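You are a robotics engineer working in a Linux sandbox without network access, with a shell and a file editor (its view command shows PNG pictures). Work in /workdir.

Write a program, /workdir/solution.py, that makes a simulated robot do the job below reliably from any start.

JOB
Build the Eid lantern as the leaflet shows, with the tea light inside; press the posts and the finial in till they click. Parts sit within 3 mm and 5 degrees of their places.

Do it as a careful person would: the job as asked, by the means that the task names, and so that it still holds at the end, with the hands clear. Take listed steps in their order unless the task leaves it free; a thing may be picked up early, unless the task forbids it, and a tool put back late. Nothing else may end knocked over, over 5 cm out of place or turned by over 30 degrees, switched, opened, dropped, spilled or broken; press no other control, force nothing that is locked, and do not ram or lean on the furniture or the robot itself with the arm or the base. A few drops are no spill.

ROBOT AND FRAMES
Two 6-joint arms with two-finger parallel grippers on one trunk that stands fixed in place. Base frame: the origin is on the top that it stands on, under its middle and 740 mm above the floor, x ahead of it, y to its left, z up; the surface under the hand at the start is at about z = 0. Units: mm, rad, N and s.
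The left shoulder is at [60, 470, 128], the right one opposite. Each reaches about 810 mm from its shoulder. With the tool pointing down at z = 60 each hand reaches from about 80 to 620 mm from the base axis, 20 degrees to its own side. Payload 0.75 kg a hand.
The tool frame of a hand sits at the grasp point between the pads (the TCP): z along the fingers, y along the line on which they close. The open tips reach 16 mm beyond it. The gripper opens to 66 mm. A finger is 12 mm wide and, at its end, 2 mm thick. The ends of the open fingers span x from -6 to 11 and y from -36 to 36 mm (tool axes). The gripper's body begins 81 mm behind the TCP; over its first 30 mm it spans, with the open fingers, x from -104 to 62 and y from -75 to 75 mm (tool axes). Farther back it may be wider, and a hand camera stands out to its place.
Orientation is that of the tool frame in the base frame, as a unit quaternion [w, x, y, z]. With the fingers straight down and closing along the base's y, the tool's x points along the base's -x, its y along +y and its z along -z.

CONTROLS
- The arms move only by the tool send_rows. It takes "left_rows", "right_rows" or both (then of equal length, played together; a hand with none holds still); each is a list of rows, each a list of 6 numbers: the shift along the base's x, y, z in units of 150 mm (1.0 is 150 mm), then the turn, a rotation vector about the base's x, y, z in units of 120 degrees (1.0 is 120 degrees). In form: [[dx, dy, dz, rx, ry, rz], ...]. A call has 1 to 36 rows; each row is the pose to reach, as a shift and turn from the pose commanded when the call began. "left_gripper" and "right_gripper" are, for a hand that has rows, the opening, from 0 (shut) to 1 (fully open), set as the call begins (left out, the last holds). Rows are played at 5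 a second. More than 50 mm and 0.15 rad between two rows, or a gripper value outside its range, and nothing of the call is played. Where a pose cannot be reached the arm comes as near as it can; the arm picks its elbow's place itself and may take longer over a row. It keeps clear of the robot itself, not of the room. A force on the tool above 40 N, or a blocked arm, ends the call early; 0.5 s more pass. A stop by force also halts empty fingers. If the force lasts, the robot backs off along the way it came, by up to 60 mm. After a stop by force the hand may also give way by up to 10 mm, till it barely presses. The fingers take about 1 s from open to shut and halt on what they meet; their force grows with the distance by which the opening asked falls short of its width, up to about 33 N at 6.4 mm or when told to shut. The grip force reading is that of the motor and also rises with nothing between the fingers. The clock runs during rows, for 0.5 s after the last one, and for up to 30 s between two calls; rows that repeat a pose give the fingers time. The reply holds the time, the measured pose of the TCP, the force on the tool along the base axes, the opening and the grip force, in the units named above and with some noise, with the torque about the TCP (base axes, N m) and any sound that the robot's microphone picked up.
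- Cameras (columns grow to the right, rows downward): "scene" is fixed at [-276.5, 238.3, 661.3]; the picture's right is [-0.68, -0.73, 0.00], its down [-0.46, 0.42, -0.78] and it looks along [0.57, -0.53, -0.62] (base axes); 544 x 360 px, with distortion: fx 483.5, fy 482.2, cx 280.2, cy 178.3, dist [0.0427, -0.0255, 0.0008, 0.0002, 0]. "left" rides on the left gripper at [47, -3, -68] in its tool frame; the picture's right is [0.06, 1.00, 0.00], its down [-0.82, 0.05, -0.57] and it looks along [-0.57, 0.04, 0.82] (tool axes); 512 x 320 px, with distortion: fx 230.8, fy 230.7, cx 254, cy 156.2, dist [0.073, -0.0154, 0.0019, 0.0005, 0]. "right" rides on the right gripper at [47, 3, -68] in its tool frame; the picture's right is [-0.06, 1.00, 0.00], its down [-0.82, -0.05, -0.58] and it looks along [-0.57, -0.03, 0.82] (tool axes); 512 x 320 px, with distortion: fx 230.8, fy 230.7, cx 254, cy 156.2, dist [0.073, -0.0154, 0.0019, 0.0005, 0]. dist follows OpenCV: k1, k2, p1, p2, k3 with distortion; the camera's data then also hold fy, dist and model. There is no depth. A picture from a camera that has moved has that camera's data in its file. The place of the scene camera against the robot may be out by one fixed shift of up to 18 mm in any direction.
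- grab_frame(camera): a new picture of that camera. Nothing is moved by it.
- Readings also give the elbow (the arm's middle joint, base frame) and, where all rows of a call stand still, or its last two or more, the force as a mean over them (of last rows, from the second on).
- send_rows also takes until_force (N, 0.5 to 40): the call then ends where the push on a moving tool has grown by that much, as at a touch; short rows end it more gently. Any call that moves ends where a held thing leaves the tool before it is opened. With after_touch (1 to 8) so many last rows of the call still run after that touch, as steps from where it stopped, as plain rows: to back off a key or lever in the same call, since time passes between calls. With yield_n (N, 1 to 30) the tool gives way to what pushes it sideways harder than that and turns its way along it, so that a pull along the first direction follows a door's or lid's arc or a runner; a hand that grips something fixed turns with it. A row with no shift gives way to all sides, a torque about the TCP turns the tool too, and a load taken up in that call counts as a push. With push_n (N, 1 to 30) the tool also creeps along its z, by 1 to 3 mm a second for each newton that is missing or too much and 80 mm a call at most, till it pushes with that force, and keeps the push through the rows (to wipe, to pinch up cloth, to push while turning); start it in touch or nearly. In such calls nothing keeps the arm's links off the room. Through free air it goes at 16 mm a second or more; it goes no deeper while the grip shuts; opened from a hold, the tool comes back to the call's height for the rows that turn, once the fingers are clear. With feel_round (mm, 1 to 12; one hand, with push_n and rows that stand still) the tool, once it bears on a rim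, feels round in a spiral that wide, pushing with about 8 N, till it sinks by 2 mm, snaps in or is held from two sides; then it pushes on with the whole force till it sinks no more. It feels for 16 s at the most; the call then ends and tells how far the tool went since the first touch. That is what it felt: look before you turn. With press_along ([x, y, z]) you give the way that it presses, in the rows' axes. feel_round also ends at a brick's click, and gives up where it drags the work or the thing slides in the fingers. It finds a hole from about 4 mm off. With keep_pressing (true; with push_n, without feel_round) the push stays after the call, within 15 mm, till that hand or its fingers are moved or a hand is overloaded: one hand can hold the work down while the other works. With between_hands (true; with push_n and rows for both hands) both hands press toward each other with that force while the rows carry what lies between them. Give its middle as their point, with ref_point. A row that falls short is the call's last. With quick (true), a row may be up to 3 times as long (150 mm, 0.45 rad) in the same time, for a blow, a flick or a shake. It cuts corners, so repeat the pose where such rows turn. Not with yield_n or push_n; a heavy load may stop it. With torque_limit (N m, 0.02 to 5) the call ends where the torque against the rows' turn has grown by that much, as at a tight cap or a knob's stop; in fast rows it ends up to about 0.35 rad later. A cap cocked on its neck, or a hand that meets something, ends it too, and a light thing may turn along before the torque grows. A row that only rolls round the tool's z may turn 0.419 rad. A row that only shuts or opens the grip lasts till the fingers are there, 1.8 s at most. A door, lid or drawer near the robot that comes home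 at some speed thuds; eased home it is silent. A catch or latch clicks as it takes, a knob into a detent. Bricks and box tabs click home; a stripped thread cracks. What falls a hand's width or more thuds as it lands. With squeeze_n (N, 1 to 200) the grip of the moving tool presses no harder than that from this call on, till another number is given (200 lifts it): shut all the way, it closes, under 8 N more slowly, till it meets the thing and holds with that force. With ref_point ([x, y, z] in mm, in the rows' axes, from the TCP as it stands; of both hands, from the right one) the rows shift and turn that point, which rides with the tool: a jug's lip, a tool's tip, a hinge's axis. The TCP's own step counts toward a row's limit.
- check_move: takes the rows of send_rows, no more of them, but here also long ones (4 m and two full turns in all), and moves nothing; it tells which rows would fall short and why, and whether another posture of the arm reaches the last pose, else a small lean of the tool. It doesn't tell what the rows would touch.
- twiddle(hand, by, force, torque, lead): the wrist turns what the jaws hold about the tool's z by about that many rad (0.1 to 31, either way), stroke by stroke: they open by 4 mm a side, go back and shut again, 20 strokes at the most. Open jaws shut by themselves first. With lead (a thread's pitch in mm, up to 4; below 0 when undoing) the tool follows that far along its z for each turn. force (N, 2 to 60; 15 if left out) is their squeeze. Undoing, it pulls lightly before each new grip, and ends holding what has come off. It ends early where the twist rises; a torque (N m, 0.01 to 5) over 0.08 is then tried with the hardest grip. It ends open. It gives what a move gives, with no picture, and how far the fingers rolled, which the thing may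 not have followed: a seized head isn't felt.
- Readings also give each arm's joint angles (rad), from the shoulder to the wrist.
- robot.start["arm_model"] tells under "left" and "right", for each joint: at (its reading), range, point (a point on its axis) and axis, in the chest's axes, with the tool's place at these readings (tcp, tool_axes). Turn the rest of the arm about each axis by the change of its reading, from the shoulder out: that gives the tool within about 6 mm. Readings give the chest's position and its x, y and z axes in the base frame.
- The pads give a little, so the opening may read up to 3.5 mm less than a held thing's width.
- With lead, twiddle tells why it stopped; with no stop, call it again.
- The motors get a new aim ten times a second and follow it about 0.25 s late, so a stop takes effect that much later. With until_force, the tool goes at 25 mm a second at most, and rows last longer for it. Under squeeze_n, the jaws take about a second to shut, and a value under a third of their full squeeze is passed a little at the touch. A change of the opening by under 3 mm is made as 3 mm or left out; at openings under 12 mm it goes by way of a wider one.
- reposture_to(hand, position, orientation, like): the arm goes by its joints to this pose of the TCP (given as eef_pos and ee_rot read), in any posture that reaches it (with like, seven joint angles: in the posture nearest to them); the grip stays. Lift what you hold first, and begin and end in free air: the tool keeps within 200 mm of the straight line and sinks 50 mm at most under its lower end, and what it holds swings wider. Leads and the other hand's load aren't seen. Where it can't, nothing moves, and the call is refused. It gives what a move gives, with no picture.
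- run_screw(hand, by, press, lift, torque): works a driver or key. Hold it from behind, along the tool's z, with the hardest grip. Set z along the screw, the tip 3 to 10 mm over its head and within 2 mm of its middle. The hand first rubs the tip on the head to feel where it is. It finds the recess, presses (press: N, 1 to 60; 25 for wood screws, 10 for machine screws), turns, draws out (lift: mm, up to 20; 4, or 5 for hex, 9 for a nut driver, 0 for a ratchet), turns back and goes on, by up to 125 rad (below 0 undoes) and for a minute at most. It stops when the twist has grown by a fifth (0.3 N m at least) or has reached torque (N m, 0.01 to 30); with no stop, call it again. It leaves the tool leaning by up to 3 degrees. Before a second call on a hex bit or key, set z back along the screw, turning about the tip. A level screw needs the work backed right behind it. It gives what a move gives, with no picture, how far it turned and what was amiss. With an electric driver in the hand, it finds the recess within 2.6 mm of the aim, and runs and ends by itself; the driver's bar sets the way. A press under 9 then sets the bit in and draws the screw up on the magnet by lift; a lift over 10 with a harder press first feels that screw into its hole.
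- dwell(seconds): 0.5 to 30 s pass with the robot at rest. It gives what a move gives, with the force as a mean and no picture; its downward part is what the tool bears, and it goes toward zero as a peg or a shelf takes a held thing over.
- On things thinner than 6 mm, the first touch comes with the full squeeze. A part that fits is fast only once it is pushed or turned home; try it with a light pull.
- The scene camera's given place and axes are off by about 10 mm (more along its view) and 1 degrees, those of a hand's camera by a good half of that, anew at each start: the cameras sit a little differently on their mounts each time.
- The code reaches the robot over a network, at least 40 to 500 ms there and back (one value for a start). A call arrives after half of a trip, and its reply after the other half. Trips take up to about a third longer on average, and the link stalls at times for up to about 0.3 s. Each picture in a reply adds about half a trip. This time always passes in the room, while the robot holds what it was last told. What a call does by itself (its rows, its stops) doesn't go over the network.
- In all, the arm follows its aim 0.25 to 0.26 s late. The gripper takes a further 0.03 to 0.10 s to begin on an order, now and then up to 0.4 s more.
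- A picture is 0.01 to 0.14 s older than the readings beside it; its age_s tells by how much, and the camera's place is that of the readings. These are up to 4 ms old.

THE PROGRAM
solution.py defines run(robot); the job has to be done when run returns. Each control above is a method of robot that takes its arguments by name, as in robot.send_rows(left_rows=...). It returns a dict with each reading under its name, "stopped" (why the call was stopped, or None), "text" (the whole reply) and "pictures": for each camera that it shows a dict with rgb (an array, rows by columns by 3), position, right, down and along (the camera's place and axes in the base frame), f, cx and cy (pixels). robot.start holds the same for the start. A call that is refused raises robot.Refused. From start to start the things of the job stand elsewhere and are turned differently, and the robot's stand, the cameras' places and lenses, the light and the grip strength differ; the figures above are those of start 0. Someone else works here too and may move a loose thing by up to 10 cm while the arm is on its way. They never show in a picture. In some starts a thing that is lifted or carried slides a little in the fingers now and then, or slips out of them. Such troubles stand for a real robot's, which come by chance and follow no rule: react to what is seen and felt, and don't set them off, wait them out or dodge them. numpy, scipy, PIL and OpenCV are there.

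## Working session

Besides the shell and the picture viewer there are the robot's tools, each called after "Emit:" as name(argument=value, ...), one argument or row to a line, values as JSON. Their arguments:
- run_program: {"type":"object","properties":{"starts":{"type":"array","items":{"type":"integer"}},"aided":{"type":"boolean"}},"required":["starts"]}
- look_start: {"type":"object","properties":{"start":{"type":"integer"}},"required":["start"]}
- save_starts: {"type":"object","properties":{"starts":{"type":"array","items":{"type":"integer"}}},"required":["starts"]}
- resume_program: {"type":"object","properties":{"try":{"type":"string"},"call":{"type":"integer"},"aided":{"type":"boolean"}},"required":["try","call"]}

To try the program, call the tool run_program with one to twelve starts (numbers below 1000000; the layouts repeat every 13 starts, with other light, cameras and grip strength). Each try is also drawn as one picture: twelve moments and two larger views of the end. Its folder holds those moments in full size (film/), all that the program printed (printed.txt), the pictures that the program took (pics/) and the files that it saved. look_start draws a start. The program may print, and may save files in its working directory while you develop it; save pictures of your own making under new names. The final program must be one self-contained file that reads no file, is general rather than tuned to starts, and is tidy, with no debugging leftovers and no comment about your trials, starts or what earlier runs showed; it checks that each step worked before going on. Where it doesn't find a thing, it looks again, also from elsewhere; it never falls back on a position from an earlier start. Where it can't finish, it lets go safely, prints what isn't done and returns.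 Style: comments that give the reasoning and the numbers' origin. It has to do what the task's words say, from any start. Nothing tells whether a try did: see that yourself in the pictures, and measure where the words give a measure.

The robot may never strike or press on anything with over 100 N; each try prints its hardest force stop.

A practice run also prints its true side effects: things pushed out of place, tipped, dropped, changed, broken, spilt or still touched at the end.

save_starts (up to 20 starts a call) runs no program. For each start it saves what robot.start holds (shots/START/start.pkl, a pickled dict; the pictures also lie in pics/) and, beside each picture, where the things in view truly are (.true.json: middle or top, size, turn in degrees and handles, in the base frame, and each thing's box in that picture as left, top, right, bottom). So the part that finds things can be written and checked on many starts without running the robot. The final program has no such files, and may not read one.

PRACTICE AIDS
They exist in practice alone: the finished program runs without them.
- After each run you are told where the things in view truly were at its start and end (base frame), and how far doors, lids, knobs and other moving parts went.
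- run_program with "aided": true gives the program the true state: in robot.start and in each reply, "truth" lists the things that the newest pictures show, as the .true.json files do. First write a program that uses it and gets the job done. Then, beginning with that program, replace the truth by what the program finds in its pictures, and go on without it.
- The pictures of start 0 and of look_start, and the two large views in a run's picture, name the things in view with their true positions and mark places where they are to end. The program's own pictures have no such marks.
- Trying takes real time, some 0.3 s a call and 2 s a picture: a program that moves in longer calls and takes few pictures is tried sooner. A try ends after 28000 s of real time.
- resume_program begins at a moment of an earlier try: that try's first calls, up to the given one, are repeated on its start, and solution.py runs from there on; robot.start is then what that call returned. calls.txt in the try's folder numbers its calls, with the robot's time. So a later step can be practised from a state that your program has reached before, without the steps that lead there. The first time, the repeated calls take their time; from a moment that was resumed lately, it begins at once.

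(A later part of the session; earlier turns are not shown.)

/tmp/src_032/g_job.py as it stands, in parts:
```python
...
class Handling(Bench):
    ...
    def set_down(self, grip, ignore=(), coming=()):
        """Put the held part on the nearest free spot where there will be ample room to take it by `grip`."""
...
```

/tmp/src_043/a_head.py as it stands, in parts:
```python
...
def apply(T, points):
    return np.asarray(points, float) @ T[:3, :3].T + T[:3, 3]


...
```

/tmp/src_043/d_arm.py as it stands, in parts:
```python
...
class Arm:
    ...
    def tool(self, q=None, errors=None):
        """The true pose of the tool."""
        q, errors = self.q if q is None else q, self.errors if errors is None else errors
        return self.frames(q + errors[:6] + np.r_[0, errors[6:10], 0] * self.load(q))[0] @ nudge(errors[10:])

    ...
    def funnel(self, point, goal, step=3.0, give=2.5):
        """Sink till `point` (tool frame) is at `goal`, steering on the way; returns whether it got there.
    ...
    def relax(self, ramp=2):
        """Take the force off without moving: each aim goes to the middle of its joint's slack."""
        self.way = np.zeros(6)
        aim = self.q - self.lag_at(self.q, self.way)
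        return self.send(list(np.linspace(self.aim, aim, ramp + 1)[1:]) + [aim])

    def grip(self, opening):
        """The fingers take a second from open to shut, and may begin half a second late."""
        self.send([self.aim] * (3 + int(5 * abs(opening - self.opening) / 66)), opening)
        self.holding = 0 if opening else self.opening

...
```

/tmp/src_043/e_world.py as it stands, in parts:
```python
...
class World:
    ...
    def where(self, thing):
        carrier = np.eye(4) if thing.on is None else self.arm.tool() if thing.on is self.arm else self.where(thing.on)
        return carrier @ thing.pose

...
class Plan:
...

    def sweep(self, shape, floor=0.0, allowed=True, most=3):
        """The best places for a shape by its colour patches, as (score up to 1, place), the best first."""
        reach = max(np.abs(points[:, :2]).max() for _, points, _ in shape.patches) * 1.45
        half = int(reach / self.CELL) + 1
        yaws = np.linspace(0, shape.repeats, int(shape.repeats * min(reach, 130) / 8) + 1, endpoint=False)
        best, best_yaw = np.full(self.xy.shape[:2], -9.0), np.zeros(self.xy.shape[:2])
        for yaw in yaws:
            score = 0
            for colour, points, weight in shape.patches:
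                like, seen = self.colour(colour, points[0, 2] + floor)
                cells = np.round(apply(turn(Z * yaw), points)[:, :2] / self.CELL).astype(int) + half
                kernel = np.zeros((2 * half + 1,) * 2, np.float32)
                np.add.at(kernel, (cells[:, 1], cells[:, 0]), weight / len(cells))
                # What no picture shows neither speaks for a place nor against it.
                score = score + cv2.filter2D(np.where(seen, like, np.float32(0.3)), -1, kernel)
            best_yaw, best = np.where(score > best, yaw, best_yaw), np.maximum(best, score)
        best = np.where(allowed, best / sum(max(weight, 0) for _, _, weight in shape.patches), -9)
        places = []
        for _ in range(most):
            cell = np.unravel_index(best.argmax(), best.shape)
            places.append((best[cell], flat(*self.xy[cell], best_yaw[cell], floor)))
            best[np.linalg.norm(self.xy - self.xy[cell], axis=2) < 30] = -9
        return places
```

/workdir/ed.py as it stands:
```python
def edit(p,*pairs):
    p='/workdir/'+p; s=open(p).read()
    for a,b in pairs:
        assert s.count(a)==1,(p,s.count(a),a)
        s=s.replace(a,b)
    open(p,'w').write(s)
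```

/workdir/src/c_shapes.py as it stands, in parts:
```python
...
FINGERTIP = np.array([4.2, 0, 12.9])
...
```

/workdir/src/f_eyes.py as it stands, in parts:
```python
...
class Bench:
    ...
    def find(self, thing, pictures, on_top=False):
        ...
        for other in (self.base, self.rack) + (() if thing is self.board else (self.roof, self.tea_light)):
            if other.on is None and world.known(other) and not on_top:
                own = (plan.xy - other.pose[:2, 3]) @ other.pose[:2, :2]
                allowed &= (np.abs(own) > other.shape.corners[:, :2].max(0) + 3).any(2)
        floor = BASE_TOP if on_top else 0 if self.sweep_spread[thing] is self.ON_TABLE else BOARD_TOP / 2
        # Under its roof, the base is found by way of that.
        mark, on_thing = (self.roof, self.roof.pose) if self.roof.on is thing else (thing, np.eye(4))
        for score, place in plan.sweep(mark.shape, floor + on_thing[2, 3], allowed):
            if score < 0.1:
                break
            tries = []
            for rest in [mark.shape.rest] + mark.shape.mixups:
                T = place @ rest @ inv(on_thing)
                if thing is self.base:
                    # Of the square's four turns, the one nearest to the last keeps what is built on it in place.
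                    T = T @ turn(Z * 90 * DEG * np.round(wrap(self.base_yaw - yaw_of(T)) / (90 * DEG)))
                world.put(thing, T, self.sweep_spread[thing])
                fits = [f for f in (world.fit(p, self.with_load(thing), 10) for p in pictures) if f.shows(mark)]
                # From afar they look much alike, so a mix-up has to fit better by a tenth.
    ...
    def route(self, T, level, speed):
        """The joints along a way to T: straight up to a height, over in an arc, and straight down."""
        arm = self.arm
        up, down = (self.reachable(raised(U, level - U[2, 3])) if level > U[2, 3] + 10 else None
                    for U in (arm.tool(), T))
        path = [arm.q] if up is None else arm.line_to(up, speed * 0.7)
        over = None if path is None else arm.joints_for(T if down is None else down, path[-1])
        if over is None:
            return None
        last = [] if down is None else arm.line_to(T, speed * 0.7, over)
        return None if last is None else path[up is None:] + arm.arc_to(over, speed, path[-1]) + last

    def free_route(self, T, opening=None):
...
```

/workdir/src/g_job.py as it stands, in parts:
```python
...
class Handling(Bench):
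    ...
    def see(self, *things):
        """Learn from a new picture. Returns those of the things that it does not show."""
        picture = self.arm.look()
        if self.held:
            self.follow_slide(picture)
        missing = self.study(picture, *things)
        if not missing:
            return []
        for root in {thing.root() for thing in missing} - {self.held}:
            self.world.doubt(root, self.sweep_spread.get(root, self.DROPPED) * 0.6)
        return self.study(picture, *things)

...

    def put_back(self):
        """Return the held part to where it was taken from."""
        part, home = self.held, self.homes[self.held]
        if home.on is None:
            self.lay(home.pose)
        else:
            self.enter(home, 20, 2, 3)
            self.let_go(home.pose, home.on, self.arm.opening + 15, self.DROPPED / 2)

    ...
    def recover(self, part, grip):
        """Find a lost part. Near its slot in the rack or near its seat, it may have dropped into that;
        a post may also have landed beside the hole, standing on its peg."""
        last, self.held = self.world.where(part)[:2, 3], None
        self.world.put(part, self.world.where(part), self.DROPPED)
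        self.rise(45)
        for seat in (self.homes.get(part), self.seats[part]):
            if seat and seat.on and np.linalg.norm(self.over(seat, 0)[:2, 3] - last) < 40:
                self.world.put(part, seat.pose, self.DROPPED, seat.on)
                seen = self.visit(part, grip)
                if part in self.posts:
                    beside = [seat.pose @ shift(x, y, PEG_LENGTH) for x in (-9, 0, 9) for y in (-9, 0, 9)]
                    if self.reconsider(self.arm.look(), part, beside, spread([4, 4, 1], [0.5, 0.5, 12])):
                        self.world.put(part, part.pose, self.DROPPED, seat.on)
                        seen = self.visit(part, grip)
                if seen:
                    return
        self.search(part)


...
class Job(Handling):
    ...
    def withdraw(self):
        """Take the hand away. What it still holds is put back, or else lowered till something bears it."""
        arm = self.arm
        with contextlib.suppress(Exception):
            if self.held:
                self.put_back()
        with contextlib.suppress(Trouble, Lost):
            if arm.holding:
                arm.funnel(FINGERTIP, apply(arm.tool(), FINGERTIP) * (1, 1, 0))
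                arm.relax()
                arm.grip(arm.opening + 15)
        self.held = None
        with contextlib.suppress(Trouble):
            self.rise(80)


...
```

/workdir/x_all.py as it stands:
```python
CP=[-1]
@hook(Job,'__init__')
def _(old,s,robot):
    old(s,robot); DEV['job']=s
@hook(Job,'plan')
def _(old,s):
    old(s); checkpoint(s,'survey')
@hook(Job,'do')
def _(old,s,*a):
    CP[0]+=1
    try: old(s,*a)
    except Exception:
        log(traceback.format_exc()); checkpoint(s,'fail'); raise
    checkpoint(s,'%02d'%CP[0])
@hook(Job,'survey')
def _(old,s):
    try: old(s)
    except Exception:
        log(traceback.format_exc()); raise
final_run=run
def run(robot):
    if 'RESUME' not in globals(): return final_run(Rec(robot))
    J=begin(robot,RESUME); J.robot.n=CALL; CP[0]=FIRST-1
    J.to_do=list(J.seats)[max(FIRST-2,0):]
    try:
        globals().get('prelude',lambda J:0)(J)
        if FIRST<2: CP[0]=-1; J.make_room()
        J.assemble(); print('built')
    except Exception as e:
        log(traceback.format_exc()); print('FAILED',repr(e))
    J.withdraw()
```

```bash
cd /workdir && cat > /tmp/e1.py <<'E'
from ed import edit
edit('src/f_eyes.py',('''            if score < 0.1:
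                break
''','''            # A big thing may be mostly hidden. The finial scores 0.6, and wood, which is nearly gold, a quarter of that.
            if score < (0.3 if thing is self.finial else 0.1):
                break
'''))
edit('src/e_world.py',('allowed=True, most=3):','allowed=True, most=4):'))
edit('src/g_job.py',('''    def put_back(self):
''','''    def set_down(self):
        """Lower whatever is between the fingers till something bears it, and open them."""
        arm = self.arm
        if arm.holding > 1:
            arm.funnel(FINGERTIP, apply(arm.tool(), FINGERTIP) * (1, 1, 0))
            arm.relax()
            arm.grip(arm.opening + 15)

    def put_back(self):
'''),('''        last, self.held = self.world.where(part)[:2, 3], None
''','''        if self.held:
            # The fingers may have caught it again by a thin end, such as the tea light's flame.
            self.arm.grip(0)
            self.set_down()
        last, self.held = self.world.where(part)[:2, 3], None
'''),('''        arm = self.arm
        with contextlib.suppress(Exception):
            if self.held:
                self.put_back()
        with contextlib.suppress(Trouble, Lost):
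            if arm.holding:
                arm.funnel(FINGERTIP, apply(arm.tool(), FINGERTIP) * (1, 1, 0))
                arm.relax()
                arm.grip(arm.opening + 15)
''','''        with contextlib.suppress(Exception):
            if self.held:
                self.put_back()
        with contextlib.suppress(Trouble, Lost):
            self.set_down()
'''),('What it still holds is put back, or else lowered till something bears it.','What it still holds is put back, or else set down where it is.'))
E
PYTHONPATH=. python3 /tmp/e1.py; grep -n "holding" src/*.py; grep -n '!! \|== ' runs/049_start61/log.txt | grep -v SLIDE | cut -c1-200 | head -30; sed -n 8,75p runs/049_start61/log.txt | cut -c1-190
```

```text
src/d_arm.py:73:        self.clicks, self.stopped, self.holding, self.adrift = 0, None, 0, True
src/d_arm.py:150:            self.holding = 0
src/d_arm.py:166:            if self.opening < self.holding / 3:
src/d_arm.py:167:                self.holding = 0
src/d_arm.py:297:        self.holding = 0 if opening else self.opening
src/g_job.py:228:        if arm.holding > 1:
src/g_job.py:598:    except Exception as trouble:  # whatever it was, the hand must not be left holding or pressing
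10:== checkpoint survey call 12 t 15.7
11:== checkpoint 00 call 12 t 15.7
12:== checkpoint 01 call 12 t 15.7
66:== checkpoint 02 call 65 t 85.4
94:== checkpoint 03 call 92 t 124.8
123:== checkpoint 04 call 120 t 163.3
166:== checkpoint 05 call 162 t 217.7
200:== checkpoint 06 call 192 t 255.0
246:== checkpoint 07 call 235 t 307.6
288:== checkpoint 08 call 275 t 356.4
328:== checkpoint 09 call 313 t 405.6
372:== checkpoint 10 call 354 t 458.1
403:== checkpoint 11 call 383 t 502.2
448:== checkpoint 12 call 426 t 572.9
 12   look board 0.68/170 s1.0   -> tool [280.9 -95.3 260.3]
 12   look board 0.34/58 s1.7 MISSING ['board']  -> tool [280.9 -95.3 260.3]
== checkpoint survey call 12 t 15.7
== checkpoint 00 call 12 t 15.7
== checkpoint 01 call 12 t 15.7
 13   27.5 travel   tool [195.8 -62.7 170. ] F [0.5 3.6 1.2] o36.0  
 14   look rack 0.79/275 post 0.87/109 post 0.86/99 post 0.89/131 post 0.74/23 purple 0.97/30 green  0.98/42 purple 0.83/54 green  0.64/47 s2.7   -> tool [196.5 -62.2 169.7]
 15   29.9 straight tool [196.5 -59.1 128.3] F [-0.8  0.3  1.5] o36.0  
 16   look rack 0.74/277 post 0.82/153 post 0.76/114 post 0.94/195 purple 0.94/35 green  0.92/51 purple 0.67/36 green  0.54/13 s3.8   -> tool [197.  -58.6 127.4]
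 17   31.1 straight tool [195.5 -59.1 115.7] F [-0.2 -0.7  2. ] o36.0  
 18   32.1 inch     tool [196.9 -58.5 112.9] F [0.3 0.  0.4] o36.0  
 19   33.1 inch     tool [197.1 -58.8 108.3] F [-0.4  0.4  0.8] o36.0  
 20   35.1 grip     tool [197.3 -58.9 108.1] F [-0.1  1.1  3.8] o15.2  
 21   36.9 straight held [-147.43  173.57   40.6 ] [-0.65 -0.22  6.27] F [ 0.2  0.4 -1.4] o15.2  
 22   40.8 travel   held [40.87 42.32 50.99] [ 0.26 -0.16  0.11] F [-2.3 -2.6 -1.9] o15.2  
 23   look base 0.90/175 post 0.90/198 s2.0  grip [ 1.11 -0.03 -0.38  0.03  0.36  0.23] -> held [41.26 41.65 50.63] [ 0.17 -0.37 -0.09]
 24   42.5 straight held [41.34 41.45 38.89] [-0.03 -0.14 -0.22] F [0.6 1.  1.7] o15.2  
 25   look base 0.91/176 post 0.91/198 s1.5  grip [ 0.01 -0.02 -0.02  0.01 -0.    0.1 ] -> held [41.38 41.56 38.78] [ 0.04 -0.06 -0.29]
 26   43.9 inch     held [41.73 41.93 36.07] [ 0.02 -0.11 -0.33] F [0.5 1.6 0.8] o15.2  
 27   44.9 inch     held [42.36 41.96 33.76] [ 0.14 -0.12 -0.35] F [ 0.3 -0.1  1.2] o15.2  
 28   45.9 inch     held [43.54 42.6  31.66] [ 0.04  0.01 -0.37] F [-0.1  0.7  2. ] o15.2  
 29   46.9 inch     held [43.34 42.52 30.16] [ 0.04  0.01 -0.5 ] F [-0.4  0.3  9.6] o15.2  
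 30   48.4 push     held [43.51 42.5  30.13] [ 0.05  0.12 -0.51] F [ 0.4 -0.1 14.2] o15.2  
 31   look base 0.91/184 post 0.89/199 s0.8  grip [ 0.03  0.01 -0.1   0.   -0.    0.16] -> held [43.23 42.59 30.03] [ 0.03  0.1  -0.61]
 32   50.2 relax    held [43.52 42.5  30.34] [ 0.1   0.11 -0.62] F [-0.3 -0.6  2.5] o15.2  
 33   51.4 straight held [43.78 42.88 42.16] [ 0.18 -0.02 -0.58] F [ 0.2 -0.2 -2.7] o15.2  
 34   52.4 travel   held [41.6  43.12 49.05] [ 0.04 -0.36 -0.39] F [ 0.  -0.2 -1.7] o15.2  
 35   look base 0.90/175 post 0.92/198 s0.6  grip [-0.03 -0.05  0.07  0.03 -0.02  0.06] -> held [41.63 43.14 48.59] [ 0.12 -0.29 -0.39]
 36   53.8 straight held [40.69 43.09 38.37] [-0.34 -0.17  0.07] F [2.7 2.5 0.9] o15.2  
 37   look base 0.89/177 post 0.94/135 s1.4  grip [-0.01 -0.03 -0.01  0.01  0.    0.  ] -> held [41.23 43.5  38.22] [-0.3  -0.13  0.02]
 38   55.2 inch     held [42.84 42.6  37.67] [-0.52  0.07 -0.06] F [2.3 1.4 0. ] o15.2  
 39   56.2 inch     held [43.04 42.37 35.97] [-0.52  0.07 -0.08] F [2.2 1.6 0.4] o15.2  
 40   57.2 inch     held [43.2  42.04 34.04] [-0.51  0.19 -0.1 ] F [1.2 1.7 0.9] o15.2  
 41   58.2 inch     held [41.67 41.09 30.65] [-0.4  -0.04 -0.14] F [1.5 1.1 0.7] o15.2  
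 42   59.2 inch     held [42.63 41.85 30.55] [-0.62  0.21 -0.04] F [1.2 0.3 1. ] o15.2  
 43   60.2 inch     held [44.03 42.38 30.31] [-0.71  0.55 -0.05] F [ 1.9 -0.3  1.1] o15.2  
 44   61.1 inch     held [43.89 42.46 30.1 ] [-0.93  0.79 -0.31] F [1.9 0.3 8.2] o15.2  
 45   62.5 push     held [43.8  42.39 30.11] [-0.82  0.67 -0.3 ] F [-0.9 -0.6 11. ] o15.2  
 46   look base 0.88/181 post 0.87/135 s0.5  grip [ 0.03 -0.04 -0.    0.03  0.03  0.08] -> held [43.98 42.8  30.06] [-0.83  0.69 -0.33]
 47   64.3 relax    held [43.82 42.76 30.13] [-0.77  0.64 -0.35] F [-0.9 -0.9  1.7] o15.2  
 48   65.5 straight held [43.19 42.65 42.23] [-0.68  0.5  -0.32] F [ 0.1 -1.3 -2.1] o15.2  
 49   66.5 travel   held [43.21 40.41 51.43] [ 0.09  0.22 -0.18] F [-2.6 -1.4 -1. ] o15.2  
 50   look base 0.92/170 post 0.93/135 s0.7  grip [-0.02 -0.03  0.04  0.01 -0.   -0.01] -> held [43.4  40.4  51.46] [ 0.06  0.21 -0.22]
 51   68.1 straight held [40.98 41.52 38.81] [-0.11 -0.32 -0.28] F [-0.1  0.5  0.7] o15.2  
 52   look base 0.92/177 post 0.91/135 s2.2  grip [ 0.08  0.01 -0.05 -0.    0.02  0.01] -> held [41.06 41.34 38.86] [-0.04 -0.26 -0.2 ]
 53   69.6 inch     held [40.01 42.35 35.03] [ 0.12 -0.57 -0.03] F [-0.6 -0.8  0.4] o15.2  
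 54   70.6 inch     held [40.16 42.31 32.54] [ 0.23 -0.68  0.18] F [-1.3 -0.5 -0.1] o15.2  
 55   71.6 inch     held [41.21 42.68 31.24] [ 0.12 -0.56  0.16] F [-0.3 -0.2  0.1] o15.2  
 56   72.6 inch     held [42.36 42.85 29.55] [ 0.12 -0.55  0.15] F [-1.   0.5  1.4] o15.2  
 57   73.6 inch     held [42.89 43.28 29.34] [ 0.01 -0.43  0.14] F [-2.1  1.   3.9] o15.2  
 58   74.5 inch     held [44.35 43.98 28.24] [-0.2  -0.19  0.12] F [0.7 0.1 9.2] o15.2  
 59   75.9 push     held [41.69 42.18 19.31] [ 0.35 -1.    0.18] F [0.3 0.8 2.3] o15.2  
 60   look base 0.91/183 post 0.90/137 s1.7  grip [ 1.02 -0.53 -0.54  0.4   0.64 -0.18] -> held [41.8  41.97 19.61] [ 0.87 -1.71  0.13]
 61   77.8 push     held [41.37 41.96 19.17] [ 0.77 -1.87  0.07] F [ 0.8  0.4 12.8] o15.2  
 62   79.2 push     held [40.27 42.08 18.18] [ 0.64 -2.21 -0.04] F [-1.1 -1.7 18.6] o15.2  heard: snap
 63   82.0 relax    held [39.55 41.88 18.29] [ 0.75 -2.33 -0.15] F [-1.2 -1.9 -0.2] o15.2  
 64   83.6 grip     held [39.48 41.9  18.52] [ 0.75 -2.45 -0.14] F [-1.1 -1.  -0.6] o36.2  
 65   85.4 rise     tool [ 405.3 -168.9  148.5] F [-0.2 -0.1 -2. ] o36.2  
== checkpoint 02 call 65 t 85.4
 66   89.3 travel   tool [185.1  -4.6 167.2] F [-0.7 -3.9 -0.3] o36.2  
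 67   look rack 0.87/150 post 0.90/80 post 0.95/134 purple 0.98/49 green  0.98/53 purple 1.00/44 green  1.00/4 s2.6   -> tool [185.5  -4.4 167.8]
 68   91.0 straight tool [185.1  -6.1 130.3] F [0.3 1.  0.1] o36.2  
 69   look rack 0.99/167 post 0.91/149 post 0.93/182 purple 0.80/69 green  1.00/63 purple 1.00/6 s2.3   -> tool [185.7  -5.9 130.4]
 70   92.2 straight tool [185.5  -6.1 117.7] F [-0.1  0.3  1.3] o36.2  
 71   93.2 inch     tool [185.7  -5.3 113.8] F [0.  0.7 0.8] o36.2  
 72   94.2 inch     tool [185.7  -4.7 110.2] F [ 0.2 -0.4  0.6] o36.2  
 73   95.2 inch     tool [185.   -4.2 107.7] F [-0.1 -1.1 -0.3] o36.2  
 74   97.2 grip     tool [185.2  -3.7 107.5] F [ 0.1 -0.3  2.8] o15.2  
```

```bash
cd /workdir && sed -i 's/if arm.holding > 1:/if arm.holding > 0.4:/' src/g_job.py && ./build.sh x_all.py && awk 'length>120{print FILENAME": "FNR}' src/*.py; cat ev.sh
```

```text
2121 solution.py
src/f_eyes.py: 145
#!/bin/bash
# events and attempts per step of a run
for d in runs/$1_start*; do
 echo -n "${d#runs/}: "; awk '/== checkpoint/{if($3!="survey"&&$3>="02")printf "%d",n; n=0} /look/&&prev~/inch|push/{n++} !/!!/{prev=$0}' $d/log.txt; echo " $(cat $d/printed.txt | head -3 | cut -c1-200)"
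 grep -h "!!\|MISSING\|pop\|thud" $d/log.txt | sed -e 's/  */ /g' -e 's/look .*MISSING/MISSING/' -e 's/grip.*//' | cut -c1-${2:-120} | sed 's/^/      /'
done
```

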